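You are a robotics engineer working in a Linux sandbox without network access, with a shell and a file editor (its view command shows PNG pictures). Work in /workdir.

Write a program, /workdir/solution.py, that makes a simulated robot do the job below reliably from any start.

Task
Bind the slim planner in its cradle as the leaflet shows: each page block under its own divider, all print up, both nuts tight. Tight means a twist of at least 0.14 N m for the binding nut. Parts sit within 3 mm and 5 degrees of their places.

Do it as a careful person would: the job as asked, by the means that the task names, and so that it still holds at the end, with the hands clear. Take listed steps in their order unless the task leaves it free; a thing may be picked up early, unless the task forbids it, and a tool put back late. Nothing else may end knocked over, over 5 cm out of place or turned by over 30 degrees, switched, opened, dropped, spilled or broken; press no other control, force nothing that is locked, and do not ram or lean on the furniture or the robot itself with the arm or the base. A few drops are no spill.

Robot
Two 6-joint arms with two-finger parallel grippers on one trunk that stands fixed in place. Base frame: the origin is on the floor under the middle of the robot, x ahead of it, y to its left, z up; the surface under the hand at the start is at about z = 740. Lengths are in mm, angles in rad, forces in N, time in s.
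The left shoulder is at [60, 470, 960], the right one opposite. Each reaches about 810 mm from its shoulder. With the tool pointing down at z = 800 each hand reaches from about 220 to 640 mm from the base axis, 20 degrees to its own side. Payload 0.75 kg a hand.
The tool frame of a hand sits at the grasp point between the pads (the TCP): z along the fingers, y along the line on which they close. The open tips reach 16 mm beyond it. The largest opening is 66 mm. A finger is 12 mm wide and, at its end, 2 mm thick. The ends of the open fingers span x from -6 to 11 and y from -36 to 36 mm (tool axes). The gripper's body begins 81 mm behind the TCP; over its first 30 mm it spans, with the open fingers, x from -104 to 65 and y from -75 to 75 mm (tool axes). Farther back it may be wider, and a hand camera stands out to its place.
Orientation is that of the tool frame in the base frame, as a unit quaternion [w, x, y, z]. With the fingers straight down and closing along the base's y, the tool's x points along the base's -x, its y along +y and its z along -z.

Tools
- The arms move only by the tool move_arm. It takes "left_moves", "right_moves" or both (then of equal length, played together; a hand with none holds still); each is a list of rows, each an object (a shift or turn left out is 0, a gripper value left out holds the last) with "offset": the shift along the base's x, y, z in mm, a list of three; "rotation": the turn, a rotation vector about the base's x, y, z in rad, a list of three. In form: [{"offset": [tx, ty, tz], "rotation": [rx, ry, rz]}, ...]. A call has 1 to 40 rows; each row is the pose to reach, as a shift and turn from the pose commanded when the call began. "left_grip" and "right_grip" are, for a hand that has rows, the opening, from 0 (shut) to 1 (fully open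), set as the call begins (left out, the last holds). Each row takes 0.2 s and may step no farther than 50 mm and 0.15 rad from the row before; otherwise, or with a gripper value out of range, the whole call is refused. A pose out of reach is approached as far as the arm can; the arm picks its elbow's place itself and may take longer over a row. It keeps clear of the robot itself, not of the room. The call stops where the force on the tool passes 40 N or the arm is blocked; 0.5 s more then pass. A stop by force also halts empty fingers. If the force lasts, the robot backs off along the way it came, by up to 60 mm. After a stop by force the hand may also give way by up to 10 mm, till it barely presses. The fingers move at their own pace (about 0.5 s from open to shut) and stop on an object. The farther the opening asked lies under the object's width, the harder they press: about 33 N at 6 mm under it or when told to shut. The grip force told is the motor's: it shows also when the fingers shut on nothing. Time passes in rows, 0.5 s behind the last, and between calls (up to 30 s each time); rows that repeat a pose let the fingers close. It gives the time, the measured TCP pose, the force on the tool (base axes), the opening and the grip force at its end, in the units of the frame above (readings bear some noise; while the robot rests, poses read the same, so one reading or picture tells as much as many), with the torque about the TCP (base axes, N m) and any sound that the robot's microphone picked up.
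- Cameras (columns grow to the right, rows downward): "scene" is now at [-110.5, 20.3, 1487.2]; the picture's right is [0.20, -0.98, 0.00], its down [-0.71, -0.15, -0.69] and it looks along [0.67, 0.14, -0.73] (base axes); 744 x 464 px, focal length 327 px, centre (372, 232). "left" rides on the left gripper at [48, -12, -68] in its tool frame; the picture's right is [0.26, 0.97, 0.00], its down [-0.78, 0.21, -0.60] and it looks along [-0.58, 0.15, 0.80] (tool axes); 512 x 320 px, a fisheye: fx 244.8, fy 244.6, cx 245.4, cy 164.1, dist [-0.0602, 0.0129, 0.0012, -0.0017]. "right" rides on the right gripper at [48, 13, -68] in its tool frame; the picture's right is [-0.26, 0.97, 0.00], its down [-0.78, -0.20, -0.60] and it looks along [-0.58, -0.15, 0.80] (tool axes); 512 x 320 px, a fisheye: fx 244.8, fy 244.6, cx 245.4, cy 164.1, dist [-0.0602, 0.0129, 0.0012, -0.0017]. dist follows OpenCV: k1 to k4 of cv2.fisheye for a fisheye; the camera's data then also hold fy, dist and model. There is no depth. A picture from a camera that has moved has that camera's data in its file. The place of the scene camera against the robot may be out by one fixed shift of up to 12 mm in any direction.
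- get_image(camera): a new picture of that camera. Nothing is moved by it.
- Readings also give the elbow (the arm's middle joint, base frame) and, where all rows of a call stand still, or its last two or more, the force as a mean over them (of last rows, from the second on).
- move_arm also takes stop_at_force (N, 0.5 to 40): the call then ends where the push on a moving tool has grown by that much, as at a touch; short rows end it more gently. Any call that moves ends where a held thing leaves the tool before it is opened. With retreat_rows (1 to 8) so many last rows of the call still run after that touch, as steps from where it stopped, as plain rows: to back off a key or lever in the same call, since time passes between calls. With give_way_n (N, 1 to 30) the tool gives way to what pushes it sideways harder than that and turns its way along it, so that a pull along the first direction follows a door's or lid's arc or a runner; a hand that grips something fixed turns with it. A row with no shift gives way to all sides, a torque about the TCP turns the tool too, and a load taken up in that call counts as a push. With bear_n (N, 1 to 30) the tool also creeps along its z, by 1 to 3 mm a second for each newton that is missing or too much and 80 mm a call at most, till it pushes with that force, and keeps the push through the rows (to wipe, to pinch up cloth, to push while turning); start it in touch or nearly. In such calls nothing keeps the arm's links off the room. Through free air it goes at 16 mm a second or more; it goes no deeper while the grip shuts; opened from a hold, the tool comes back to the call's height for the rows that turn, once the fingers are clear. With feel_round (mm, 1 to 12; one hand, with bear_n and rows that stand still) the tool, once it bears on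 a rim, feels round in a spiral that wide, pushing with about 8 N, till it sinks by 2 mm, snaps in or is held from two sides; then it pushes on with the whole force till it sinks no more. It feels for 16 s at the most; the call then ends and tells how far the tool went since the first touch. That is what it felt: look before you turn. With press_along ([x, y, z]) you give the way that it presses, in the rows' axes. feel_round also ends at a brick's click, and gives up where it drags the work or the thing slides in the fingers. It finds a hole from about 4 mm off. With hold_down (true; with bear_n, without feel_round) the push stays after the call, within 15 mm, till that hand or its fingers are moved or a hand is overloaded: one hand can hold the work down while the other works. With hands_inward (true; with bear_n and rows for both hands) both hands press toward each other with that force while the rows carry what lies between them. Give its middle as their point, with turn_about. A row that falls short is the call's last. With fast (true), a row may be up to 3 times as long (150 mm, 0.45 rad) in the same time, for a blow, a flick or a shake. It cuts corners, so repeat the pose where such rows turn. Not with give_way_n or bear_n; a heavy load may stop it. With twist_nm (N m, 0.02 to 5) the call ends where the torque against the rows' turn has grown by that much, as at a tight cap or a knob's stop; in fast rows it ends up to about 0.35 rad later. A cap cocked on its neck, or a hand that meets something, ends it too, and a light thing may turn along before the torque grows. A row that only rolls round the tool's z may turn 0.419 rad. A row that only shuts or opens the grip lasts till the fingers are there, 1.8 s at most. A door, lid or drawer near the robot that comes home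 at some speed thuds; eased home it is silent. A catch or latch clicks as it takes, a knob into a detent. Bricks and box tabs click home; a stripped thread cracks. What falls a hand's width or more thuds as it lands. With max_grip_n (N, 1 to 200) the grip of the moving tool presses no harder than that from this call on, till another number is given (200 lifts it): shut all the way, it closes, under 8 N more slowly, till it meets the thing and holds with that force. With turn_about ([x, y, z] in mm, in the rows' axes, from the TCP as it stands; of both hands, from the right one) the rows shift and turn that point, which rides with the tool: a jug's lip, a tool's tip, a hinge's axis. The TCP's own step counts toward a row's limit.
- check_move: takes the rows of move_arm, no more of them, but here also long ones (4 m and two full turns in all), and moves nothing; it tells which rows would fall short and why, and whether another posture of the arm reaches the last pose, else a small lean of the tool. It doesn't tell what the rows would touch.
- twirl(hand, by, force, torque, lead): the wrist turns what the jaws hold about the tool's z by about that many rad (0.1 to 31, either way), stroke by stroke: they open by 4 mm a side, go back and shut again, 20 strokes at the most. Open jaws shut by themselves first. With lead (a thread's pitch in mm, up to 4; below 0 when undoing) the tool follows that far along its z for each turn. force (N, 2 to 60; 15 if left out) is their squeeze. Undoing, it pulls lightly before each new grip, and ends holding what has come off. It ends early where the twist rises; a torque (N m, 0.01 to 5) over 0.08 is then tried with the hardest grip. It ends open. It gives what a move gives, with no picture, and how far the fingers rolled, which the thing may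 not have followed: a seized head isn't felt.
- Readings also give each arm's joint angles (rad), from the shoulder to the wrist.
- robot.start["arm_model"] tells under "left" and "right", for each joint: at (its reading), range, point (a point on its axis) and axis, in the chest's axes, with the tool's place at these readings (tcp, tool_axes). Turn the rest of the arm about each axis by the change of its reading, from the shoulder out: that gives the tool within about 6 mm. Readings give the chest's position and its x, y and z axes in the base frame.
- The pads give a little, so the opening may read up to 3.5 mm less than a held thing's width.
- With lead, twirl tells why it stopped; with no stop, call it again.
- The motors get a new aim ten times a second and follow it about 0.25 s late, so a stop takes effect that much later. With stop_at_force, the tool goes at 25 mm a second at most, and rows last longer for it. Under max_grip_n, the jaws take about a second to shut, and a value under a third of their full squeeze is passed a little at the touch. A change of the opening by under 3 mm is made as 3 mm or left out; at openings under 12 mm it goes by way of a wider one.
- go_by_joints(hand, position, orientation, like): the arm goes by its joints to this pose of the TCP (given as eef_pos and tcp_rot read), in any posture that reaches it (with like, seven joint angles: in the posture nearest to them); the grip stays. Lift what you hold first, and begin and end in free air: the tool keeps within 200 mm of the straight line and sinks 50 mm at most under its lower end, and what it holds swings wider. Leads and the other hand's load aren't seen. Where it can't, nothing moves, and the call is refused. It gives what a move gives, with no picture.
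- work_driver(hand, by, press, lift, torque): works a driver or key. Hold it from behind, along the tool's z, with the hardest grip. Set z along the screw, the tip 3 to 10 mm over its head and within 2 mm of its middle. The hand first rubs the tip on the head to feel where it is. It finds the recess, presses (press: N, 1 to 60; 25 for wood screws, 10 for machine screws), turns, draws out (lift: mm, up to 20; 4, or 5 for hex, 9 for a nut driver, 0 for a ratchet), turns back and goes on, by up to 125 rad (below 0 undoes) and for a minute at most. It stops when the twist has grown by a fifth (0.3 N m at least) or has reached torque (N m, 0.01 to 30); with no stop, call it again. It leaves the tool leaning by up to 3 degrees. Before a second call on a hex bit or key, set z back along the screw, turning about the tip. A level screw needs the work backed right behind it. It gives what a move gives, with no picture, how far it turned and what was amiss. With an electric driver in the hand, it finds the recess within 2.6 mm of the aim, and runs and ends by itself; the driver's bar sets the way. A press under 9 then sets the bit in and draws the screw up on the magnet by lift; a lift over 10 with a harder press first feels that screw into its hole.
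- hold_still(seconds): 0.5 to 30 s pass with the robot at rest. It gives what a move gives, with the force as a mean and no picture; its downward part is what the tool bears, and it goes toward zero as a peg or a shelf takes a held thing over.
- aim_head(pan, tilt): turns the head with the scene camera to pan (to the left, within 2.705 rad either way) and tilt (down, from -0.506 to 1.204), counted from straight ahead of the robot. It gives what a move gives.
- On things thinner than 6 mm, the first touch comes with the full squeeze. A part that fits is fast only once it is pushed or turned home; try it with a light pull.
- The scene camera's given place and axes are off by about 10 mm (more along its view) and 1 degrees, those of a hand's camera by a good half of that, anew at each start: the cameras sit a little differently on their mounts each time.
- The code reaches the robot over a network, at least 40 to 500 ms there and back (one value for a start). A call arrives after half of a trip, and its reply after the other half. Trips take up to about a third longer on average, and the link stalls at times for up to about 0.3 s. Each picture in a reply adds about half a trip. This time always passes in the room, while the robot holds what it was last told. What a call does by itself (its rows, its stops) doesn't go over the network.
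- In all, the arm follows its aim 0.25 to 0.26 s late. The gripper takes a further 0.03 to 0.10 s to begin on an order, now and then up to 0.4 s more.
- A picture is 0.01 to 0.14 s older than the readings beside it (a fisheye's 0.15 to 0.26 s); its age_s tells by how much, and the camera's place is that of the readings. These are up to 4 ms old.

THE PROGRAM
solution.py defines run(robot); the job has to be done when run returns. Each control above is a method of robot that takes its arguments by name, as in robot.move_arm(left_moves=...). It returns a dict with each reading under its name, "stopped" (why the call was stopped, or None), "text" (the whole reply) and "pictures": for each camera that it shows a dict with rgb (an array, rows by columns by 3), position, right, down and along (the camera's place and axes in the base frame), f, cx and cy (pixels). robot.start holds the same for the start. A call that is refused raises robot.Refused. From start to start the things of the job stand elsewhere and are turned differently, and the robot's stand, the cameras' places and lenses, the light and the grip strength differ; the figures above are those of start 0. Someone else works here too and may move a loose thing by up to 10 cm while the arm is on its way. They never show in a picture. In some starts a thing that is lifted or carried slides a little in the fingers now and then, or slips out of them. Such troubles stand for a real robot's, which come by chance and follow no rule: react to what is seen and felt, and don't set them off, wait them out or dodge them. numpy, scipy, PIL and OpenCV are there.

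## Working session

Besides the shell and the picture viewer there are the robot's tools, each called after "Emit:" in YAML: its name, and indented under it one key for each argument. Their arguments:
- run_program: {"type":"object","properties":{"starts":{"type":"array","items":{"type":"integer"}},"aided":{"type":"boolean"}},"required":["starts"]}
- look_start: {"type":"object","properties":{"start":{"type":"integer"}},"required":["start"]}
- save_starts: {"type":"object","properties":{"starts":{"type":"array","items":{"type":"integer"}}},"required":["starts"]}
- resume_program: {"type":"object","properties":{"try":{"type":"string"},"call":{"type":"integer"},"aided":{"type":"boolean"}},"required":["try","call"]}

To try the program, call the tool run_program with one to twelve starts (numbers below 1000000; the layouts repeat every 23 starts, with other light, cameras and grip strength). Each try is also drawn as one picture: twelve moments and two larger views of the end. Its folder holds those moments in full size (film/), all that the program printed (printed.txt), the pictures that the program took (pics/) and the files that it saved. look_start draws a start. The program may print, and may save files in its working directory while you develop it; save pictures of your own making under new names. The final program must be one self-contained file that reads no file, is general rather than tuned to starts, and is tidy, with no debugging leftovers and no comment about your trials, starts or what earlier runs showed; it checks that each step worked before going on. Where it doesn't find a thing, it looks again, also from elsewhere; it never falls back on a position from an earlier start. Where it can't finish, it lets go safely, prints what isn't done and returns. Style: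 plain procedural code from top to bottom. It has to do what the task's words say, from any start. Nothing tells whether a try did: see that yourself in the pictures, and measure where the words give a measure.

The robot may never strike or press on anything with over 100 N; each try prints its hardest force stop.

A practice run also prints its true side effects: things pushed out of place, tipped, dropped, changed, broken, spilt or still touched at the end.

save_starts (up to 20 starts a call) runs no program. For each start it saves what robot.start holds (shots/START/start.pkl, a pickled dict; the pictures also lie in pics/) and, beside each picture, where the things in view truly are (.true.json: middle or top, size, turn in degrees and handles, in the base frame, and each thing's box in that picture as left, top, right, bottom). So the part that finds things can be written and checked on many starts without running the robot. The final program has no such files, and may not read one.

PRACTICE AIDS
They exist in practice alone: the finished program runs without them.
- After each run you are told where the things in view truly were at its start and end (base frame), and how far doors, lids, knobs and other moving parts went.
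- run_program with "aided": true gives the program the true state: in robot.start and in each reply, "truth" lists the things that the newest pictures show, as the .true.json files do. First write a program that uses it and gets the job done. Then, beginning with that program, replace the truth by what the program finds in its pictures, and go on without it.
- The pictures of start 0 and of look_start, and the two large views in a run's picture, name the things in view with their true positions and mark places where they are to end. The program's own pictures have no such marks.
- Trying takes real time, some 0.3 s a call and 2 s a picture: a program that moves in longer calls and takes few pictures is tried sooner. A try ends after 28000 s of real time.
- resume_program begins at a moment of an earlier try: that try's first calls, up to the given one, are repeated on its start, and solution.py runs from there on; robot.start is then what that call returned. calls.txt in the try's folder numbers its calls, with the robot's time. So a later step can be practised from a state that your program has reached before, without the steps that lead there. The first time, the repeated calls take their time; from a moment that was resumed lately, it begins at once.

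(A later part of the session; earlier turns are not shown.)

Emit:
run_program:
  starts: [1,2,3,4,5,6,11,13,15,19]
  aided: true

```text
start 1: the program ran to its end; ended at 2132 s after 1479 calls; force stops 0; side effects: none; picture: runs/036_start1/film.png
truly, at the start (base frame, mm): page block middle [480.0, -207.0, 760.0], turned -90.0 degrees; tab divider middle [480.0, 299.0, 758.0], turned -90.0 degrees; page block middle [622.0, 270.0, 760.0], turned 0.0 degrees; tab divider middle [480.0, -121.0, 758.0], turned -90.0 degrees; page block middle [480.0, 213.0, 760.0], turned -90.0 degrees; tab divider middle [480.0, -301.0, 758.0], turned -90.0 degrees; page block middle [622.0, 80.0, 760.0], turned 0.0 degrees; tab divider middle [480.0, 119.0, 758.0], turned -90.0 degrees; planner front cover middle [625.0, -110.0, 758.0], turned 0.0 degrees; binding nut middle [690.0, -309.0, 745.0], turned 85.0 degrees; binding nut middle [519.0, -358.0, 754.0], turned 116.0 degrees; planner back cover middle [485.0, 0.0, 788.0], turned -90.0 degrees; binding board middle [525.0, 0.0, 753.0], turned -90.0 degrees
truly, at the end (base frame, mm): page block middle [485.0, 4.0, 769.0], turned -91.0 degrees; tab divider middle [484.0, 0.0, 774.0], turned -91.0 degrees; page block middle [485.0, 4.0, 778.0], turned -91.0 degrees; tab divider middle [484.0, 0.0, 783.0], turned -91.0 degrees; page block middle [485.0, 4.0, 787.0], turned -91.0 degrees; tab divider middle [485.0, 0.0, 792.0], turned -91.0 degrees; page block middle [485.0, 4.0, 796.0], turned -91.0 degrees; tab divider middle [485.0, 0.0, 801.0], turned -91.0 degrees; planner front cover middle [484.0, 1.0, 803.0], turned -91.0 degrees; binding nut middle [535.0, 21.0, 810.0], turned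 59.0 degrees; binding nut middle [435.0, 22.0, 810.0], turned 4.0 degrees; caddy middle [335.0, -730.0, 757.0], turned -90.0 degrees; burnisher middle [185.0, -690.0, 752.0], turned -86.0 degrees
 0.92 0.8
   stroke 6 -0.02 0.04;   stroke 7 -0.02 -0.01;   stroke 8 -0.02 -0.01;   on post [-1.3  0.3 -0.8] 0.93 0.78
   stroke 9 -0.02 0.03;   stroke 10 -0.02 0.01;   stroke 11 -0.02 0.01;   on post [-0.4  0.5 -2. ] 0.9 0.78
   stroke 12 -0.02 0.1;   stroke 13 -0.02 0.04;   stroke 14 -0.02 -0.03;   on post [-1.   0.4 -2.1] 0.8 0.78
   stroke 15 -0.02 -0.01;   stroke 16 -0.02 0.01;   stroke 17 -0.02 -0.0;   on post [-0.6  0.3 -3. ] 0.88 0.77
   stroke 18 -0.02 0.06;   stroke 19 -0.02 0.0;   stroke 20 -0.02 -0.04;   on post [-0.8  0.4 -3.6] 0.75 0.71
   stroke 21 -0.02 0.0;   stroke 22 -0.02 -0.02;   stroke 23 -0.02 -0.05;   on post [-0.6  0.3 -4. ] 0.8 0.62
   stroke 24 -0.02 0.07;   stroke 25 -0.02 0.24;   stroke 26 -0.02 0.17;   on post [-0.  -0.6 -4.3] 0.85 0.64
   stroke 27 -0.02 0.15;   stroke 28 -0.02 0.15;   stroke 29 -0.02 0.16;   on post [ 0.2 -0.6 -4.5] 0.78 0.62
   stroke 30 -0.02 0.16;   stroke 31 -0.02 0.18;   stroke 32 -0.02 0.19;   on post [ 0.4 -0.8 -4.5] 0.88 0.57
   stroke 33 -0.02 0.19;   stroke 34 -0.02 0.16;   stroke 35 -0.02 0.16;   on post [ 0.3 -0.6 -4.1] 0.8 0.61
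   stroke 36 -0.02 0.18;   stroke 37 -0.02 0.16;   stroke 38 -0.02 0.24;   on post [ 0.6 -1.  -4.2] 0.8 0.62
STATE 1111 (3675s) screw -50.0
   on post [ 0.4 -0.1  0.3] 0.92 0.81
   stroke 0 0.01 0.05;   stroke 1 0.01 -0.0;   stroke 2 0.01 -0.05;   on post [-0.9  0.2 -0.8] 0.93 0.84
   stroke 3 0.01 -0.04;   stroke 4 0.01 -0.07;   stroke 5 0.01 0.0;   on post [-1.   0.2 -1.4] 0.93 0.81
   stroke 6 0.01 -0.03;   stroke 7 0.01 -0.0;   stroke 8 0.01 0.05;   on post [-1.3  0.7 -2.2] 0.93 0.76
   stroke 9 0.01 0.04;   stroke 10 0.01 0.01;   stroke 11 0.01 0.01;   on post [-1.5  0.9 -3.1] 0.86 0.73
  [1256] settle failed (1.2, 1.3, 0.025, 0.1) [ 0.26  1.18 -0.08 -0.15 -0.26  0.22]
   stroke 12 0.01 -0.02;   stroke 13 0.01 -0.04;   stroke 14 0.01 0.01;   on post [-1.1  1.  -4.3] 0.81 0.64
   stroke 15 0.01 0.1;   stroke 16 0.01 0.26;   stroke 17 0.01 0.21;   on post [-0.3  0.8 -4.4] 0.83 0.58
   stroke 18 0.01 0.19;   stroke 19 0.01 0.22;   on post [-0.   0.1 -4.3] 0.83 0.54
STATE 1379 (5216s) screw 50.0
   on post [-0.3 -0.  -4.4] 0.86 0.42
   stroke 0 -0.01 0.2;   stroke 1 -0.01 0.19;   stroke 2 -0.01 0.27;   on post [-0.3 -0.1 -4.3] 0.8 0.62
  [1460] settle failed (1.2, 1.3, 0.025, 0.1) [-0.93  1.19  0.77  1.5  -1.35  2.09]
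   stroke 3 -0.01 0.24;   on post [-0.3 -0.  -4.7] 0.81 0.56
The planner is bound.
SUMMARY calls 1479
END calls 1479 rss 220 cpu 45 wall 5708 recoveries 1

start 2: the program ran to its end; ended at 261 s after 203 calls; force stops 0; side effects: none; picture: runs/036_start2/film.png
truly, at the start (base frame, mm): page block middle [480.0, -207.0, 760.0], turned -90.0 degrees; tab divider middle [480.0, 299.0, 758.0], turned -90.0 degrees; page block middle [622.0, 270.0, 760.0], turned 0.0 degrees; tab divider middle [480.0, -121.0, 758.0], turned -90.0 degrees; page block middle [480.0, 213.0, 760.0], turned -90.0 degrees; tab divider middle [480.0, -301.0, 758.0], turned -90.0 degrees; page block middle [622.0, 80.0, 760.0], turned 0.0 degrees; tab divider middle [480.0, 119.0, 758.0], turned -90.0 degrees; planner front cover middle [625.0, -110.0, 758.0], turned 0.0 degrees; binding nut middle [648.0, -253.0, 754.0], turned 8.0 degrees; planner back cover middle [485.0, 0.0, 788.0], turned -90.0 degrees; binding board middle [525.0, 0.0, 753.0], turned -90.0 degrees
truly, at the end (base frame, mm): page block middle [486.0, 5.0, 805.0], turned -90.0 degrees; tab divider middle [480.0, 300.0, 758.0], turned -90.0 degrees; page block middle [622.0, 270.0, 760.0], turned 0.0 degrees; tab divider middle [480.0, -120.0, 758.0], turned -90.0 degrees; page block middle [480.0, 214.0, 760.0], turned -90.0 degrees; tab divider middle [480.0, -300.0, 758.0], turned -90.0 degrees; page block middle [622.0, 80.0, 760.0], turned 0.0 degrees; tab divider middle [480.0, 120.0, 758.0], turned -90.0 degrees; planner front cover middle [625.0, -110.0, 758.0], turned 0.0 degrees; binding nut middle [648.0, -253.0, 754.0], turned 8.0 degrees; binding nut middle [646.0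, -388.0, 750.0], turned -145.0 degrees; planner back cover middle [486.0, 1.0, 788.0], turned -90.0 degrees; binding board middle [525.0, 0.0, 753.0], turned -90.0 degrees; planner leaflet middle [793.0, 6.0, 873.0], turned -90.0 degrees
   calib 67 0.4 1.14 z 759.9
   calib 73 0.4 1.11 z 760.0
   calib 73 0.37 1.04 z 759.9
  [121] see_planner [ 0.12  0.16  1.07  0.    0.   -0.03]
  [130] see_planner [-0.4  -0.42  0.96  0.    0.   -0.01]
STATE 130 (254s) pink block
  [140] approach right tip [ 6.  -9.5] rest None
  [168] start_on_posts True [-1.  -1.  -7.6 -2.   0.  -0.3]
  [177] lower_on_posts slid [-0.  -0.2  1.8  4.3  0.   0. ] open 50.4
   on stack pink block [ 8.  2. 26. -0.] 0.69 0.03 [181] Trying again: no grip reaches the pink block.
[186] Trying again: no grip reaches the pink block.
[190] Trying again: no grip reaches the pink block.
[195] Trying again: no grip reaches the pink block.
[199] Trying again: no grip reaches the pink block.
[203] Traceback (most recent call last):
  File "solution.py", line 1266, in bind_sheet
    arm, grip, rest = approach(work, sheet)
                      ~~~~~~~~^^^^^^^^^^^^^
  File "solution.py", line 1688, in g
    try: r=f(*a,**k)
           ~^^^^^^^^
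  File "solution.py", line 1093, in approach
    arm, grip, rest = plan_move(work, sheet)
                      ~~~~~~~~~^^^^^^^^^^^^^
  File "solution.py", line 1035, in plan_move
    raise Trouble(f'no grip reaches the {sheet.name}')
<run_path>.Trouble: no grip reaches the pink block

During handling of the above exception, another exception occurred:

Traceback (most recent call last):
  File "solution.py", line 1681, in run
    try: main(robot)
         ~~~~^^^^^^^
  File "solution.py", line 1745, in main
    job(robot)
    ~~~^^^^^^^
  File "solution.py", line 1619, in run
    bind_planner(work)
    ~~~~~~~~~~~~^^^^^^
  File "solution.py", line 1604, in bind_planner
    bind_sheet(work, sheet)
    ~~~~~~~~~~^^^^^^^^^^^^^
  File "solution.py", line 1726, in g
    save_state(w,f'{CALLS[0]}'); print(label(w,*a)); return f(w,*a)
                                                            ~^^^^^^
  File "solution.py", line 1274, in bind_sheet
    recover(work, trouble)
    ~~~~~~~^^^^^^^^^^^^^^^
  File "solution.py", line 1735, in recover
    if FAILS[0]>MAXFAIL[0]: raise Abort(str(t))
                            ^^^^^^^^^^^^^^^^^^^
<run_path>.Abort: no grip reaches the pink block
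END calls 203 rss 222 cpu 21 wall 350 recoveries 6

start 3: the program ran to its end; ended at 1989 s after 1420 calls; force stops 0; side effects: none; picture: runs/036_start3/film.png
truly, at the start (base frame, mm): page block middle [480.0, -207.0, 760.0], turned -90.0 degrees; tab divider middle [480.0, 299.0, 758.0], turned -90.0 degrees; page block middle [622.0, 270.0, 760.0], turned 0.0 degrees; tab divider middle [480.0, -121.0, 758.0], turned -90.0 degrees; page block middle [480.0, 213.0, 760.0], turned -90.0 degrees; tab divider middle [480.0, -301.0, 758.0], turned -90.0 degrees; page block middle [622.0, 80.0, 760.0], turned 0.0 degrees; tab divider middle [480.0, 119.0, 758.0], turned -90.0 degrees; planner front cover middle [625.0, -110.0, 758.0], turned 0.0 degrees; binding nut middle [628.0, -333.0, 754.0], turned 126.0 degrees; planner back cover middle [485.0, 0.0, 788.0], turned -90.0 degrees; binding board middle [525.0, 0.0, 753.0], turned -90.0 degrees
truly, at the end (base frame, mm): planner front cover middle [489.0, -5.0, 803.0], turned -90.0 degrees; binding nut middle [439.0, 17.0, 810.0], turned 151.0 degrees; binding nut middle [539.0, 17.0, 810.0], turned -137.0 degrees; planner back cover middle [489.0, -4.0, 788.0], turned -90.0 degrees; binding board middle [528.0, -5.0, 753.0], turned -90.0 degrees; planner leaflet middle [810.0, 24.0, 873.0], turned -89.0 degrees
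] 0.19 -0.15
   on post [-1.9  0.3  1.2] 0.17 -0.14
[1420] Traceback (most recent call last):
  File "solution.py", line 1583, in tighten
    screw_down(work, post)
    ~~~~~~~~~~^^^^^^^^^^^^
  File "solution.py", line 1726, in g
    save_state(w,f'{CALLS[0]}'); print(label(w,*a)); return f(w,*a)
                                                            ~^^^^^^
  File "solution.py", line 1688, in g
    try: r=f(*a,**k)
           ~^^^^^^^^
  File "solution.py", line 1560, in screw_down
    twists = stroke(arm, nut, swing, TURN_GRIP_N + 6 * (len(peaks) > 3), int(swing / 0.11) if nearly_down or count == 0 else 1) - idle
             ~~~~~~^^^^^^^^^^^^^^^^^^^^^^^^^^^^^^^^^^^^^^^^^^^^^^^^^^^^^^^^^^^^^^^^^^^^^^^^^^^^^^^^^^^^^^^^^^^^^^^^^^^^^^^^^^^^
  File "solution.py", line 1537, in stroke
    raise Trouble('the fingers missed the nut')
<run_path>.Trouble: the fingers missed the nut

During handling of the above exception, another exception occurred:

Traceback (most recent call last):
  File "solution.py", line 1488, in put_nut_on
    tip, seen_by = bare_tip(work, arm, post), arm
                   ~~~~~~~~^^^^^^^^^^^^^^^^^
  File "solution.py", line 1480, in bare_tip
    raise Trouble('a post is not to be seen')
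<run_path>.Trouble: a post is not to be seen

During handling of the above exception, another exception occurred:

Traceback (most recent call last):
  File "solution.py", line 1681, in run
    try: main(robot)
         ~~~~^^^^^^^
  File "solution.py", line 1745, in main
    job(robot)
    ~~~^^^^^^^
  File "solution.py", line 1619, in run
    bind_planner(work)
    ~~~~~~~~~~~~^^^^^^
  File "solution.py", line 1611, in bind_planner
    persist(work, tighten, post)
    ~~~~~~~^^^^^^^^^^^^^^^^^^^^^
  File "solution.py", line 1594, in persist
    return step(work, *things)
  File "solution.py", line 1586, in tighten
    put_nut_on(work, post)
    ~~~~~~~~~~^^^^^^^^^^^^
  File "solution.py", line 1726, in g
    save_state(w,f'{CALLS[0]}'); print(label(w,*a)); return f(w,*a)
                                                            ~^^^^^^
  File "solution.py", line 1688, in g
    try: r=f(*a,**k)
           ~^^^^^^^^
  File "solution.py", line 1497, in put_nut_on
    recover(work, trouble)
    ~~~~~~~^^^^^^^^^^^^^^^
  File "solution.py", line 1735, in recover
    if FAILS[0]>MAXFAIL[0]: raise Abort(str(t))
                            ^^^^^^^^^^^^^^^^^^^
<run_path>.Abort: a post is not to be seen
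END calls 1420 rss 222 cpu 44 wall 4602 recoveries 6

start 4: the program ran to its end; ended at 695 s after 509 calls; force stops 0; side effects: none; picture: runs/036_start4/film.png
truly, at the start (base frame, mm): page block middle [480.0, -207.0, 760.0], turned -90.0 degrees; tab divider middle [480.0, 299.0, 758.0], turned -90.0 degrees; page block middle [622.0, 270.0, 760.0], turned 0.0 degrees; tab divider middle [480.0, -121.0, 758.0], turned -90.0 degrees; page block middle [480.0, 213.0, 760.0], turned -90.0 degrees; tab divider middle [480.0, -301.0, 758.0], turned -90.0 degrees; page block middle [622.0, 80.0, 760.0], turned 0.0 degrees; tab divider middle [480.0, 119.0, 758.0], turned -90.0 degrees; planner front cover middle [625.0, -110.0, 758.0], turned 0.0 degrees; binding nut middle [685.0, -305.0, 745.0], turned -14.0 degrees; binding nut middle [645.0, -360.0, 754.0], turned 16.0 degrees; planner back cover middle [485.0, 0.0, 788.0], turned -90.0 degrees; binding board middle [525.0, 0.0, 753.0], turned -90.0 degrees
truly, at the end (base frame, mm): tab divider middle [486.0, 0.0, 774.0], turned -90.0 degrees; tab divider middle [486.0, 0.0, 783.0], turned -90.0 degrees; page block middle [486.0, 4.0, 787.0], turned -90.0 degrees; tab divider middle [486.0, 1.0, 792.0], turned -90.0 degrees; page block middle [622.0, 80.0, 760.0], turned 0.0 degrees; tab divider middle [480.0, 120.0, 758.0], turned -90.0 degrees; planner front cover middle [625.0, -110.0, 758.0], turned 0.0 degrees; binding nut middle [685.0, -305.0, 745.0], turned -14.0 degrees; binding nut middle [645.0, -360.0, 754.0], turned 16.0 degrees; planner back cover middle [486.0, 1.0, 788.0], turned -90.0 degrees; binding board middle [525.0, 0.0, 753.0], turned -90.0 degrees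; planner leaflet middle [789.0, -11.0, 873.0], turned -90.0 degrees
uch -0.7
STATE 329 (541s) yellow divider
  [343] approach right tip [13.  -5.5] rest None
  [368] start_on_posts True [-0.8 -0.9 -7.9 -0.1 -0.1  0.1]
   on stack yellow divider [0. 0. 0. 0.] 0.89 0.17    touch -0.6
STATE 380 (616s) green block
  [389] approach left tip [ 6.  -9.5] rest None
  [425] settle failed (0.5, 2.5, 0.015, 0.008) [-0.48  0.86 -1.34 -0.12  0.31  0.22]
  [430] start_on_posts True [-1.3  1.6 -6.8  0.9  0.5  0.1]
   on stack green block [0. 0. 0. 0.] 0.85 0.02    touch -0.8
STATE 443 (718s) green divider
  [454] approach right tip [-14.   -5.5] rest None
  [476] start_on_posts True [-0.8 -1.  -7.8 -0.7 -0.3 -0. ]
   on stack green divider [0. 0. 0. 0.] 0.87 0.16    touch -0.8
STATE 486 (794s) blue block
[486] Trying again: no grip reaches the blue block.
[490] Trying again: no grip reaches the blue block.
[495] Trying again: no grip reaches the blue block.
[500] Trying again: no grip reaches the blue block.
[505] Trying again: no grip reaches the blue block.
[509] Traceback (most recent call last):
  File "solution.py", line 1266, in bind_sheet
    arm, grip, rest = approach(work, sheet)
                      ~~~~~~~~^^^^^^^^^^^^^
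  File "solution.py", line 1688, in g
    try: r=f(*a,**k)
           ~^^^^^^^^
  File "solution.py", line 1093, in approach
    arm, grip, rest = plan_move(work, sheet)
                      ~~~~~~~~~^^^^^^^^^^^^^
  File "solution.py", line 1035, in plan_move
    raise Trouble(f'no grip reaches the {sheet.name}')
<run_path>.Trouble: no grip reaches the blue block

During handling of the above exception, another exception occurred:

Traceback (most recent call last):
  File "solution.py", line 1681, in run
    try: main(robot)
         ~~~~^^^^^^^
  File "solution.py", line 1745, in main
    job(robot)
    ~~~^^^^^^^
  File "solution.py", line 1619, in run
    bind_planner(work)
    ~~~~~~~~~~~~^^^^^^
  File "solution.py", line 1604, in bind_planner
    bind_sheet(work, sheet)
    ~~~~~~~~~~^^^^^^^^^^^^^
  File "solution.py", line 1726, in g
    save_state(w,f'{CALLS[0]}'); print(label(w,*a)); return f(w,*a)
                                                            ~^^^^^^
  File "solution.py", line 1274, in bind_sheet
    recover(work, trouble)
    ~~~~~~~^^^^^^^^^^^^^^^
  File "solution.py", line 1735, in recover
    if FAILS[0]>MAXFAIL[0]: raise Abort(str(t))
                            ^^^^^^^^^^^^^^^^^^^
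<run_path>.Abort: no grip reaches the blue block
END calls 509 rss 220 cpu 30 wall 816 recoveries 6

start 5: the program ran to its end; ended at 1363 s after 1042 calls; force stops 0; side effects: none; picture: runs/036_start5/film.png
truly, at the start (base frame, mm): page block middle [480.0, -207.0, 760.0], turned -90.0 degrees; tab divider middle [480.0, 299.0, 758.0], turned -90.0 degrees; page block middle [622.0, 270.0, 760.0], turned 0.0 degrees; tab divider middle [480.0, -121.0, 758.0], turned -90.0 degrees; page block middle [480.0, 213.0, 760.0], turned -90.0 degrees; tab divider middle [480.0, -301.0, 758.0], turned -90.0 degrees; page block middle [622.0, 80.0, 760.0], turned 0.0 degrees; tab divider middle [480.0, 119.0, 758.0], turned -90.0 degrees; planner front cover middle [625.0, -110.0, 758.0], turned 0.0 degrees; binding nut middle [668.0, -295.0, 754.0], turned -22.0 degrees; binding nut middle [593.0, -393.0, 745.0], turned 144.0 degrees; planner back cover middle [485.0, 0.0, 788.0], turned -90.0 degrees; binding board middle [525.0, 0.0, 753.0], turned -90.0 degrees
truly, at the end (base frame, mm): page block middle [495.0, -1.0, 781.0], turned -93.0 degrees; page block middle [495.0, -1.0, 790.0], turned -93.0 degrees; planner front cover middle [494.0, -4.0, 805.0], turned -94.0 degrees; binding nut middle [446.0, 20.0, 815.0], turned 1.0 degrees; binding nut middle [546.0, 15.0, 814.0], turned 41.0 degrees; planner back cover middle [495.0, -4.0, 791.0], turned -93.0 degrees; binding board middle [525.0, 0.0, 753.0], turned -90.0 degrees; planner leaflet middle [800.0, -2.0, 873.0], turned -89.0 degrees
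^^^^^^^
  File "solution.py", line 1538, in stroke
    twists = twists_on_swing(arm, nut, swing, stops)
  File "solution.py", line 1527, in twists_on_swing
    swing_round(arm, nut, start, end)
    ~~~~~~~~~~~^^^^^^^^^^^^^^^^^^^^^^
  File "solution.py", line 1520, in swing_round
    follow(arm, [joints_within_reach(arm, turning_pose(arm, nut, angle)) for angle in angles])
    ~~~~~~^^^^^^^^^^^^^^^^^^^^^^^^^^^^^^^^^^^^^^^^^^^^^^^^^^^^^^^^^^^^^^^^^^^^^^^^^^^^^^^^^^^^
  File "solution.py", line 205, in follow
    send(arm, aims + aims[-1:], **options)
    ~~~~^^^^^^^^^^^^^^^^^^^^^^^^^^^^^^^^^^
  File "solution.py", line 198, in send
    raise Trouble(f"the {arm.name} arm did not get through: {reply['stopped'] or 'out of reach'}")
<run_path>.Trouble: the left arm did not get through: stopped in row 2 (left hand): the held thing left the tool; the commanded pose is now the measured one

During handling of the above exception, another exception occurred:

Traceback (most recent call last):
  File "solution.py", line 1488, in put_nut_on
    tip, seen_by = bare_tip(work, arm, post), arm
                   ~~~~~~~~^^^^^^^^^^^^^^^^^
  File "solution.py", line 1480, in bare_tip
    raise Trouble('a post is not to be seen')
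<run_path>.Trouble: a post is not to be seen

During handling of the above exception, another exception occurred:

Traceback (most recent call last):
  File "solution.py", line 1681, in run
    try: main(robot)
         ~~~~^^^^^^^
  File "solution.py", line 1745, in main
    job(robot)
    ~~~^^^^^^^
  File "solution.py", line 1619, in run
    bind_planner(work)
    ~~~~~~~~~~~~^^^^^^
  File "solution.py", line 1611, in bind_planner
    persist(work, tighten, post)
    ~~~~~~~^^^^^^^^^^^^^^^^^^^^^
  File "solution.py", line 1594, in persist
    return step(work, *things)
  File "solution.py", line 1586, in tighten
    put_nut_on(work, post)
    ~~~~~~~~~~^^^^^^^^^^^^
  File "solution.py", line 1726, in g
    save_state(w,f'{CALLS[0]}'); print(label(w,*a)); return f(w,*a)
                                                            ~^^^^^^
  File "solution.py", line 1688, in g
    try: r=f(*a,**k)
           ~^^^^^^^^
  File "solution.py", line 1497, in put_nut_on
    recover(work, trouble)
    ~~~~~~~^^^^^^^^^^^^^^^
  File "solution.py", line 1735, in recover
    if FAILS[0]>MAXFAIL[0]: raise Abort(str(t))
                            ^^^^^^^^^^^^^^^^^^^
<run_path>.Abort: a post is not to be seen
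END calls 1042 rss 222 cpu 45 wall 1981 recoveries 6

start 6: the program ran to its end; ended at 2755 s after 1742 calls; force stops 0; side effects: none; picture: runs/036_start6/film.png
truly, at the start (base frame, mm): page block middle [480.0, -207.0, 760.0], turned -90.0 degrees; tab divider middle [480.0, 299.0, 758.0], turned -90.0 degrees; page block middle [622.0, 270.0, 760.0], turned 0.0 degrees; tab divider middle [480.0, -121.0, 758.0], turned -90.0 degrees; page block middle [480.0, 213.0, 760.0], turned -90.0 degrees; tab divider middle [480.0, -301.0, 758.0], turned -90.0 degrees; page block middle [622.0, 80.0, 760.0], turned 0.0 degrees; tab divider middle [480.0, 119.0, 758.0], turned -90.0 degrees; planner front cover middle [625.0, -110.0, 758.0], turned 0.0 degrees; binding nut middle [653.0, -390.0, 749.0], turned 95.0 degrees; binding nut middle [494.0, -394.0, 749.0], turned 5.0 degrees; planner back cover middle [485.0, 0.0, 788.0], turned -90.0 degrees; binding board middle [525.0, 0.0, 753.0], turned -90.0 degrees; planner leaflet middle [802.0, 68.0, 873.0], turned -86.0 degrees
truly, at the end (base frame, mm): page block middle [488.0, 0.0, 769.0], turned -90.0 degrees; tab divider middle [488.0, -4.0, 774.0], turned -90.0 degrees; page block middle [487.0, 0.0, 778.0], turned -90.0 degrees; tab divider middle [488.0, -4.0, 783.0], turned -90.0 degrees; page block middle [488.0, 0.0, 787.0], turned -90.0 degrees; tab divider middle [488.0, -4.0, 792.0], turned -90.0 degrees; page block middle [487.0, 0.0, 796.0], turned -90.0 degrees; tab divider middle [488.0, -4.0, 801.0], turned -90.0 degrees; planner front cover middle [487.0, -4.0, 803.0], turned -90.0 degrees; binding nut middle [537.0, 18.0, 810.0], turned 149.0 degrees;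 binding nut middle [437.0, 18.0, 810.0], turned 38.0 degrees; caddy middle [335.0, -730.0, 757.0], turned -90.0 degrees; burnisher middle [185.0, -690.0, 752.0], turned -86.0 degrees
proach_nut right [ 489.34 -394.45  749.54] tilt 90 pitch -1.0 heading -83 j [ 0.4   0.74  1.63 -0.56  1.02 -0.89]
   on post [-0.4 -2.3  2.4] 0.29 -0.57
  [1216] find_nut [ 561.13 -248.96  759.15   -0.     -0.   -145.8 ]
  [1226] approach_nut right [ 560.67 -248.97  757.15] tilt 0 pitch 0.58 heading -26 j [ 0.59  0.78  1.51 -0.77  0.69 -1.5 ]
   dip (0, 0) [-0.04 -0.74  2.73] 1.0 [ 2.    0.37 13.23] 1
   on post [ 0.3 -0.8  3.7] 0.98 0.76
STATE 1269 (1963s) screw 50.0
   on post [0.2 0.2 0.5] 0.83 0.72
   stroke 0 -0.02 0.06;   stroke 1 -0.02 -0.04;   stroke 2 -0.02 0.06;   on post [-0.8  0.5  0.2] 0.88 0.5
   stroke 3 -0.02 -0.07;   stroke 4 -0.02 -0.11;   stroke 5 -0.02 -0.02;   on post [-0.4  0.5 -0.8] 0.85 0.49
   stroke 6 -0.02 0.04;   stroke 7 -0.02 0.02;   stroke 8 -0.02 0.01;   on post [-0.5 -0.5 -1. ] 0.88 0.62
   stroke 9 -0.02 -0.05;   stroke 10 -0.02 -0.01;   stroke 11 -0.02 -0.06;   on post [-0.4 -0.1 -2. ] 0.9 0.64
   stroke 12 -0.02 -0.06;   stroke 13 -0.02 -0.04;   stroke 14 -0.02 -0.01;   on post [ 0.1 -0.3 -2.6] 0.92 0.7
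   stroke 15 -0.02 0.06;   stroke 16 -0.02 -0.04;   stroke 17 -0.02 -0.06;   on post [ 0.9 -1.  -3.2] 0.77 0.59
   stroke 18 -0.02 -0.0;   stroke 19 -0.02 -0.0;  [1460] settle failed (1.2, 1.3, 0.025, 0.1) [ 2.06  1.22  0.5  -0.7   0.59 -0.39]
   stroke 20 -0.02 -0.01;   on post [ 1.1 -1.2 -3.7] 0.75 0.6
   stroke 21 -0.02 -0.04;   stroke 22 -0.02 -0.03;   stroke 23 -0.02 0.08;   on post [ 1.3 -1.3 -4.5] 0.78 0.5
   stroke 24 -0.02 0.4;   stroke 25 -0.02 0.31;   on post [ 1.4 -2.2 -4.4] 0.8 0.49
STATE 1523 (3328s) screw -50.0
   on post [ 0.4 -1.5  1. ] 0.93 0.83
   stroke 0 -0.01 0.08;   stroke 1 -0.01 -0.08;   stroke 2 -0.01 0.04;   on post [ 0.9 -1.9 -0. ] 0.98 0.88
   stroke 3 -0.01 0.04;   stroke 4 -0.01 -0.02;   stroke 5 -0.01 0.09;   on post [ 1.  -2.5 -0.9] 0.97 0.84
   stroke 6 -0.01 0.03;   stroke 7 -0.01 0.01;   stroke 8 -0.01 -0.01;   on post [ 2.4 -2.1 -2.8] 0.49 0.83
   stroke 9 -0.01 -0.03;   stroke 10 -0.01 0.04;   stroke 11 -0.01 0.0;   on post [ 1.4 -3.3 -3.1] 0.93 0.81
   stroke 12 -0.01 -0.05;   stroke 13 -0.01 -0.01;   stroke 14 -0.01 -0.02;   on post [ 1.1 -2.9 -3.9] 0.86 0.71
   stroke 15 -0.01 0.43;   stroke 16 -0.01 0.4;   on post [ 2.1 -2.6 -4. ] 0.86 0.68
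STATE 1700 (4346s) screw 50.0
   on post [ 1.6 -3.7 -4.3] 0.87 0.55
   stroke 0 0.01 0.35;   stroke 1 0.01 0.29;   on post [ 2.1 -3.6 -3.8] 0.75 0.44
The planner is bound.
SUMMARY calls 1742
END calls 1742 rss 220 cpu 97 wall 4525 recoveries 3

start 11: the program ran to its end; ended at 335 s after 222 calls; force stops 0; side effects: none; picture: runs/036_start11/film.png
truly, at the start (base frame, mm): page block middle [480.0, -207.0, 760.0], turned -90.0 degrees; tab divider middle [480.0, 299.0, 758.0], turned -90.0 degrees; page block middle [622.0, 270.0, 760.0], turned 0.0 degrees; tab divider middle [480.0, -121.0, 758.0], turned -90.0 degrees; page block middle [480.0, 213.0, 760.0], turned -90.0 degrees; tab divider middle [480.0, -301.0, 758.0], turned -90.0 degrees; page block middle [622.0, 80.0, 760.0], turned 0.0 degrees; tab divider middle [480.0, 119.0, 758.0], turned -90.0 degrees; planner front cover middle [625.0, -110.0, 758.0], turned 0.0 degrees; binding nut middle [466.0, -395.0, 745.0], turned -78.0 degrees; binding nut middle [588.0, -394.0, 745.0], turned 9.0 degrees; planner back cover middle [485.0, 0.0, 788.0], turned -90.0 degrees; binding board middle [525.0, 0.0, 753.0], turned -90.0 degrees
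truly, at the end (base frame, mm): page block middle [484.0, 3.0, 769.0], turned -90.0 degrees; tab divider middle [480.0, 299.0, 758.0], turned -90.0 degrees; page block middle [621.0, 270.0, 760.0], turned 0.0 degrees; tab divider middle [480.0, -121.0, 758.0], turned -90.0 degrees; page block middle [480.0, 213.0, 760.0], turned -90.0 degrees; tab divider middle [480.0, -301.0, 758.0], turned -90.0 degrees; page block middle [621.0, 80.0, 760.0], turned 0.0 degrees; tab divider middle [480.0, 119.0, 758.0], turned -90.0 degrees; planner front cover middle [625.0, -110.0, 758.0], turned 0.0 degrees; binding nut middle [466.0, -395.0, 745.0], turned -78.0 degrees; binding nut middle [588.0, -394.0, 745.0], turned 9.0 degrees; planner back cover middle [485.0, -1.0, 788.0], turned -90.0 degrees; binding board middle [525.0, 0.0, 753.0], turned -90.0 degrees; planner leaflet middle [806.0, 84.0, 873.0], turned -89.0 degrees
-0.3 -0.4 -0.2]
  [161] lower_on_posts slid [-0.4 -0.2  2.8 -0.9  1.3  0.1] open 50.4
   on stack pink block [-2.  0.  0.  0.] 0.82 0.08 [167] Trying again: a place is out of the reach of the right arm.
   on stack pink block [-2.  0.  0.  0.] 0.83 0.08 [178] Trying again: a place is out of the reach of the right arm.
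   on stack pink block [0. 0. 0. 0.] 0.83 0.08 [189] Trying again: a place is out of the reach of the right arm.
   on stack pink block [0. 0. 0. 0.] 0.84 0.08 [200] Trying again: a place is out of the reach of the right arm.
   on stack pink block [0. 0. 0. 0.] 0.82 0.08 [211] Trying again: a place is out of the reach of the right arm.
   on stack pink block [0. 0. 0. 0.] 0.81 0.08 [222] Traceback (most recent call last):
  File "solution.py", line 1260, in bind_sheet
    if press_down(work, brought_by, seat(work, sheet, brought_by.planner)):
       ~~~~~~~~~~^^^^^^^^^^^^^^^^^^^^^^^^^^^^^^^^^^^^^^^^^^^^^^^^^^^^^^^^^
  File "solution.py", line 1688, in g
    try: r=f(*a,**k)
           ~^^^^^^^^
  File "solution.py", line 1242, in press_down
    travel(arm, shift(z=-3) @ tool, step=5)
    ~~~~~~^^^^^^^^^^^^^^^^^^^^^^^^^^^^^^^^^
  File "solution.py", line 210, in travel
    start, end = tool_pose(arm), joints_within_reach(arm, goal)
                                 ~~~~~~~~~~~~~~~~~~~^^^^^^^^^^^
  File "solution.py", line 140, in joints_within_reach
    raise Trouble(f'a place is out of the reach of the {arm.name} arm')
<run_path>.Trouble: a place is out of the reach of the right arm

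During handling of the above exception, another exception occurred:

Traceback (most recent call last):
  File "solution.py", line 1681, in run
    try: main(robot)
         ~~~~^^^^^^^
  File "solution.py", line 1745, in main
    job(robot)
    ~~~^^^^^^^
  File "solution.py", line 1619, in run
    bind_planner(work)
    ~~~~~~~~~~~~^^^^^^
  File "solution.py", line 1604, in bind_planner
    bind_sheet(work, sheet)
    ~~~~~~~~~~^^^^^^^^^^^^^
  File "solution.py", line 1726, in g
    save_state(w,f'{CALLS[0]}'); print(label(w,*a)); return f(w,*a)
                                                            ~^^^^^^
  File "solution.py", line 1274, in bind_sheet
    recover(work, trouble)
    ~~~~~~~^^^^^^^^^^^^^^^
  File "solution.py", line 1735, in recover
    if FAILS[0]>MAXFAIL[0]: raise Abort(str(t))
                            ^^^^^^^^^^^^^^^^^^^
<run_path>.Abort: a place is out of the reach of the right arm
END calls 222 rss 220 cpu 21 wall 372 recoveries 6

start 13: the program ran to its end; ended at 1908 s after 1207 calls; force stops 0; side effects: none; picture: runs/036_start13/film.png
truly, at the start (base frame, mm): page block middle [480.0, -207.0, 760.0], turned -90.0 degrees; tab divider middle [480.0, 299.0, 758.0], turned -90.0 degrees; page block middle [622.0, 270.0, 760.0], turned 0.0 degrees; tab divider middle [480.0, -121.0, 758.0], turned -90.0 degrees; page block middle [480.0, 213.0, 760.0], turned -90.0 degrees; tab divider middle [480.0, -301.0, 758.0], turned -90.0 degrees; page block middle [622.0, 80.0, 760.0], turned 0.0 degrees; tab divider middle [480.0, 119.0, 758.0], turned -90.0 degrees; planner front cover middle [625.0, -110.0, 758.0], turned 0.0 degrees; binding nut middle [686.0, -229.0, 749.0], turned 90.0 degrees; binding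 nut middle [474.0, -364.0, 754.0], turned -173.0 degrees; planner back cover middle [485.0, 0.0, 788.0], turned -90.0 degrees; binding board middle [525.0, 0.0, 753.0], turned -90.0 degrees
truly, at the end (base frame, mm): page block middle [485.0, 3.0, 769.0], turned -91.0 degrees; tab divider middle [485.0, -1.0, 774.0], turned -91.0 degrees; page block middle [485.0, 3.0, 778.0], turned -91.0 degrees; tab divider middle [485.0, -1.0, 783.0], turned -91.0 degrees; page block middle [485.0, 3.0, 787.0], turned -91.0 degrees; tab divider middle [485.0, -1.0, 792.0], turned -91.0 degrees; page block middle [485.0, 3.0, 796.0], turned -91.0 degrees; tab divider middle [485.0, 0.0, 801.0], turned -91.0 degrees; planner front cover middle [485.0, 0.0, 803.0], turned -91.0 degrees; binding nut middle [535.0, 21.0, 810.0], turned -42.0 degrees; binding nut middle [435.0, 22.0, 810.0], turned -76.0 degrees; caddy middle [335.0, -730.0, 757.0], turned -90.0 degrees; burnisher middle [185.0, -690.0, 752.0], turned -86.0 degrees
0.4 -1.   3. ] 0.95 0.78
STATE 703 (1226s) nut -50.0
   on post [ 0.1 -3.3 -3.1] 0.31 -0.26
  [718] find_nut [ 474.06 -368.39  757.02    0.      0.     41.55]
  [729] approach_nut right [ 472.99 -367.91  755.22] tilt 0 pitch 0.58 heading -98 j [ 0.45  0.79  1.49 -0.4   1.26 -0.7 ]
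   dip (0, 0) [-0.11 -0.48  1.83] 1.0 [ 1.42  0.14 13.51] 1
   on post [ 0.6 -1.   3.1] 0.95 0.79
STATE 770 (1320s) screw 50.0
   on post [ 0.5 -0.1  1.1] 0.93 0.75
   stroke 0 -0.01 -0.0;   stroke 1 -0.01 -0.04;   stroke 2 -0.01 -0.06;   on post [ 0.3 -0.4  0.4] 0.9 0.78
   stroke 3 -0.01 -0.02;   stroke 4 -0.01 -0.02;   stroke 5 -0.01 -0.08;   on post [-0.8  0.6  0.3] 0.88 0.77
   stroke 6 -0.01 -0.05;   stroke 7 -0.01 -0.08;   stroke 8 -0.01 -0.06;   on post [ 0.4  0.5 -1. ] 0.92 0.79
   stroke 9 -0.01 -0.02;   stroke 10 -0.01 -0.07;   stroke 11 -0.01 -0.02;   on post [ 0.5  0.7 -1.2] 0.88 0.78
   stroke 12 -0.01 -0.03;   stroke 13 -0.01 -0.11;   stroke 14 -0.01 -0.04;   on post [-0.3  0.3 -1.4] 0.8 0.8
   stroke 15 -0.01 -0.01;   stroke 16 -0.01 -0.09;   stroke 17 -0.01 -0.05;   on post [ 0.3  0.4 -2.8] 0.8 0.72
   stroke 18 -0.01 -0.04;   stroke 19 -0.01 -0.08;   stroke 20 -0.01 -0.06;   on post [ 0.2  0.3 -2.6] 0.8 0.72
   stroke 21 -0.01 -0.07;   stroke 22 -0.01 -0.08;   stroke 23 -0.01 -0.07;   on post [-0.2  0.2 -2.9] 0.82 0.64
   stroke 24 -0.01 -0.06;   stroke 25 -0.01 -0.01;   stroke 26 -0.01 0.21;   on post [ 0.2 -0.2 -3.8] 0.82 0.59
   stroke 27 -0.01 0.2;   stroke 28 -0.01 0.28;   on post [-0.2 -0.6 -3.5] 0.87 0.56
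STATE 993 (2720s) screw -50.0
   on post [ 0.4  0.9 -0.2] 0.88 0.86
   stroke 0 -0.03 0.09;   stroke 1 -0.03 -0.01;   stroke 2 -0.03 0.01;   on post [-0.5  1.1 -0.8] 0.9 0.83
   stroke 3 -0.03 -0.0;   stroke 4 -0.03 0.02;   stroke 5 -0.03 -0.03;   on post [-0.1  1.5 -2. ] 0.93 0.82
   stroke 6 -0.03 -0.04;   stroke 7 -0.03 -0.05;   stroke 8 -0.03 0.01;   on post [ 0.3  1.9 -3.2] 0.82 0.78
   stroke 9 -0.03 -0.01;   stroke 10 -0.03 -0.02;   stroke 11 -0.03 -0.07;   on post [-0.1  1.5 -3.7] 0.83 0.71
   stroke 12 -0.03 0.0;   stroke 13 -0.03 -0.03;   stroke 14 -0.03 -0.01;   on post [-0.4  1.6 -4.7] 0.8 0.57
   stroke 15 -0.03 0.22;   stroke 16 -0.03 0.34;   on post [ 0.5  1.4 -4.9] 0.82 0.52
STATE 1155 (3828s) screw 50.0
   on post [-0.  -0.1 -3.9] 0.8 0.56
   stroke 0 -0.03 0.22;   stroke 1 -0.03 0.19;   stroke 2 -0.03 0.25;   on post [-0.  -0.  -3.9] 0.88 0.53
The planner is bound.
SUMMARY calls 1207
END calls 1207 rss 221 cpu 44 wall 4094 recoveries 0

start 15: the program ran to its end; ended at 348 s after 231 calls; force stops 0; side effects: none; picture: runs/036_start15/film.png
truly, at the start (base frame, mm): page block middle [480.0, -207.0, 760.0], turned -90.0 degrees; tab divider middle [480.0, 299.0, 758.0], turned -90.0 degrees; page block middle [622.0, 270.0, 760.0], turned 0.0 degrees; tab divider middle [480.0, -121.0, 758.0], turned -90.0 degrees; page block middle [480.0, 213.0, 760.0], turned -90.0 degrees; tab divider middle [480.0, -301.0, 758.0], turned -90.0 degrees; page block middle [622.0, 80.0, 760.0], turned 0.0 degrees; tab divider middle [480.0, 119.0, 758.0], turned -90.0 degrees; planner front cover middle [625.0, -110.0, 758.0], turned 0.0 degrees; binding nut middle [641.0, -285.0, 754.0], turned 50.0 degrees; binding nut middle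 [481.0, -392.0, 749.0], turned 1.0 degrees; planner back cover middle [485.0, 0.0, 788.0], turned -90.0 degrees; binding board middle [525.0, 0.0, 753.0], turned -90.0 degrees
truly, at the end (base frame, mm): page block middle [485.0, 3.0, 769.0], turned -90.0 degrees; tab divider middle [480.0, 300.0, 758.0], turned -90.0 degrees; page block middle [622.0, 270.0, 760.0], turned 0.0 degrees; tab divider middle [480.0, -120.0, 758.0], turned -90.0 degrees; page block middle [480.0, 214.0, 760.0], turned -90.0 degrees; tab divider middle [480.0, -300.0, 758.0], turned -90.0 degrees; page block middle [622.0, 80.0, 760.0], turned 0.0 degrees; tab divider middle [480.0, 120.0, 758.0], turned -90.0 degrees; planner front cover middle [625.0, -110.0, 758.0], turned 0.0 degrees; binding nut middle [641.0, -285.0, 754.0], turned 50.0 degrees; binding nut middle [481.0, -392.0, 749.0], turned 1.0 degrees; planner back cover middle [485.0, -1.0, 788.0], turned -90.0 degrees; binding board middle [525.0, 0.0, 753.0], turned -90.0 degrees; planner leaflet middle [812.0, 51.0, 873.0], turned -89.0 degrees
  [169] lower_on_posts slid [-1.5 -0.5  1.1  0.2 -2.3 -0.6] open 50.2
   on stack pink block [ 0.  0.  0. -0.] 0.74 0.08 [176] Trying again: a place is out of the reach of the right arm.
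   on stack pink block [ 0.  0.  0. -0.] 0.74 0.08 [187] Trying again: a place is out of the reach of the right arm.
   on stack pink block [ 0.  0.  0. -0.] 0.74 0.08 [198] Trying again: a place is out of the reach of the right arm.
   on stack pink block [ 0.  0.  0. -0.] 0.71 0.08 [209] Trying again: a place is out of the reach of the right arm.
   on stack pink block [ 0.  0.  0. -0.] 0.73 0.08 [220] Trying again: a place is out of the reach of the right arm.
   on stack pink block [ 0.  0.  0. -0.] 0.73 0.08 [231] Traceback (most recent call last):
  File "solution.py", line 1260, in bind_sheet
    if press_down(work, brought_by, seat(work, sheet, brought_by.planner)):
       ~~~~~~~~~~^^^^^^^^^^^^^^^^^^^^^^^^^^^^^^^^^^^^^^^^^^^^^^^^^^^^^^^^^
  File "solution.py", line 1688, in g
    try: r=f(*a,**k)
           ~^^^^^^^^
  File "solution.py", line 1242, in press_down
    travel(arm, shift(z=-3) @ tool, step=5)
    ~~~~~~^^^^^^^^^^^^^^^^^^^^^^^^^^^^^^^^^
  File "solution.py", line 210, in travel
    start, end = tool_pose(arm), joints_within_reach(arm, goal)
                                 ~~~~~~~~~~~~~~~~~~~^^^^^^^^^^^
  File "solution.py", line 140, in joints_within_reach
    raise Trouble(f'a place is out of the reach of the {arm.name} arm')
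<run_path>.Trouble: a place is out of the reach of the right arm

During handling of the above exception, another exception occurred:

Traceback (most recent call last):
  File "solution.py", line 1681, in run
    try: main(robot)
         ~~~~^^^^^^^
  File "solution.py", line 1745, in main
    job(robot)
    ~~~^^^^^^^
  File "solution.py", line 1619, in run
    bind_planner(work)
    ~~~~~~~~~~~~^^^^^^
  File "solution.py", line 1604, in bind_planner
    bind_sheet(work, sheet)
    ~~~~~~~~~~^^^^^^^^^^^^^
  File "solution.py", line 1726, in g
    save_state(w,f'{CALLS[0]}'); print(label(w,*a)); return f(w,*a)
                                                            ~^^^^^^
  File "solution.py", line 1274, in bind_sheet
    recover(work, trouble)
    ~~~~~~~^^^^^^^^^^^^^^^
  File "solution.py", line 1735, in recover
    if FAILS[0]>MAXFAIL[0]: raise Abort(str(t))
                            ^^^^^^^^^^^^^^^^^^^
<run_path>.Abort: a place is out of the reach of the right arm
END calls 231 rss 220 cpu 24 wall 387 recoveries 6

start 19: the program ran to its end; ended at 297 s after 227 calls; force stops 0; side effects: none; picture: runs/036_start19/film.png
truly, at the start (base frame, mm): page block middle [480.0, -207.0, 760.0], turned -90.0 degrees; tab divider middle [480.0, 299.0, 758.0], turned -90.0 degrees; page block middle [622.0, 270.0, 760.0], turned 0.0 degrees; tab divider middle [480.0, -121.0, 758.0], turned -90.0 degrees; page block middle [480.0, 213.0, 760.0], turned -90.0 degrees; tab divider middle [480.0, -301.0, 758.0], turned -90.0 degrees; page block middle [622.0, 80.0, 760.0], turned 0.0 degrees; tab divider middle [480.0, 119.0, 758.0], turned -90.0 degrees; planner front cover middle [625.0, -110.0, 758.0], turned 0.0 degrees; binding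 nut middle [659.0, -318.0, 754.0], turned 86.0 degrees; binding nut middle [562.0, -392.0, 749.0], turned 4.0 degrees; planner back cover middle [485.0, 0.0, 788.0], turned -90.0 degrees; binding board middle [525.0, 0.0, 753.0], turned -90.0 degrees; planner leaflet middle [803.0, 44.0, 873.0], turned -88.0 degrees
truly, at the end (base frame, mm): page block middle [484.0, 3.0, 769.0], turned -90.0 degrees; tab divider middle [480.0, 299.0, 758.0], turned -90.0 degrees; page block middle [621.0, 270.0, 760.0], turned 0.0 degrees; tab divider middle [480.0, -121.0, 758.0], turned -90.0 degrees; page block middle [480.0, 213.0, 760.0], turned -90.0 degrees; tab divider middle [480.0, -301.0, 758.0], turned -90.0 degrees; page block middle [622.0, 80.0, 760.0], turned 0.0 degrees; tab divider middle [480.0, 119.0, 758.0], turned -90.0 degrees; planner front cover middle [625.0, -110.0, 758.0], turned 0.0 degrees; binding nut middle [659.0, -318.0, 754.0], turned 86.0 degrees; binding nut middle [562.0, -392.0, 749.0], turned 4.0 degrees; planner back cover middle [484.0, -1.0, 788.0], turned -90.0 degrees; binding board middle [525.0, 0.0, 753.0], turned -90.0 degrees; planner leaflet middle [803.0, 44.0, 873.0], turned -88.0 degrees
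 rest None
  [160] start_on_posts True [-0.7 -0.9 -7.2 -0.3 -0.4 -0.3]
   on stack pink block [ 0.  0.  0. -0.] 0.81 0.07 [172] Trying again: a place is out of the reach of the right arm.
   on stack pink block [ 0.  0.  0. -0.] 0.81 0.07 [183] Trying again: a place is out of the reach of the right arm.
   on stack pink block [ 0.  0.  0. -0.] 0.81 0.07 [194] Trying again: a place is out of the reach of the right arm.
   on stack pink block [ 0.  0.  0. -0.] 0.84 0.07 [205] Trying again: a place is out of the reach of the right arm.
   on stack pink block [ 0.  0.  0. -0.] 0.8 0.07 [216] Trying again: a place is out of the reach of the right arm.
   on stack pink block [ 0.  0.  0. -0.] 0.84 0.07 [227] Traceback (most recent call last):
  File "solution.py", line 1260, in bind_sheet
    if press_down(work, brought_by, seat(work, sheet, brought_by.planner)):
       ~~~~~~~~~~^^^^^^^^^^^^^^^^^^^^^^^^^^^^^^^^^^^^^^^^^^^^^^^^^^^^^^^^^
  File "solution.py", line 1688, in g
    try: r=f(*a,**k)
           ~^^^^^^^^
  File "solution.py", line 1242, in press_down
    travel(arm, shift(z=-3) @ tool, step=5)
    ~~~~~~^^^^^^^^^^^^^^^^^^^^^^^^^^^^^^^^^
  File "solution.py", line 210, in travel
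    start, end = tool_pose(arm), joints_within_reach(arm, goal)
                                 ~~~~~~~~~~~~~~~~~~~^^^^^^^^^^^
  File "solution.py", line 140, in joints_within_reach
    raise Trouble(f'a place is out of the reach of the {arm.name} arm')
<run_path>.Trouble: a place is out of the reach of the right arm

During handling of the above exception, another exception occurred:

Traceback (most recent call last):
  File "solution.py", line 1681, in run
    try: main(robot)
         ~~~~^^^^^^^
  File "solution.py", line 1745, in main
    job(robot)
    ~~~^^^^^^^
  File "solution.py", line 1619, in run
    bind_planner(work)
    ~~~~~~~~~~~~^^^^^^
  File "solution.py", line 1604, in bind_planner
    bind_sheet(work, sheet)
    ~~~~~~~~~~^^^^^^^^^^^^^
  File "solution.py", line 1726, in g
    save_state(w,f'{CALLS[0]}'); print(label(w,*a)); return f(w,*a)
                                                            ~^^^^^^
  File "solution.py", line 1274, in bind_sheet
    recover(work, trouble)
    ~~~~~~~^^^^^^^^^^^^^^^
  File "solution.py", line 1735, in recover
    if FAILS[0]>MAXFAIL[0]: raise Abort(str(t))
                            ^^^^^^^^^^^^^^^^^^^
<run_path>.Abort: a place is out of the reach of the right arm
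END calls 227 rss 220 cpu 21 wall 371 recoveries 6
```

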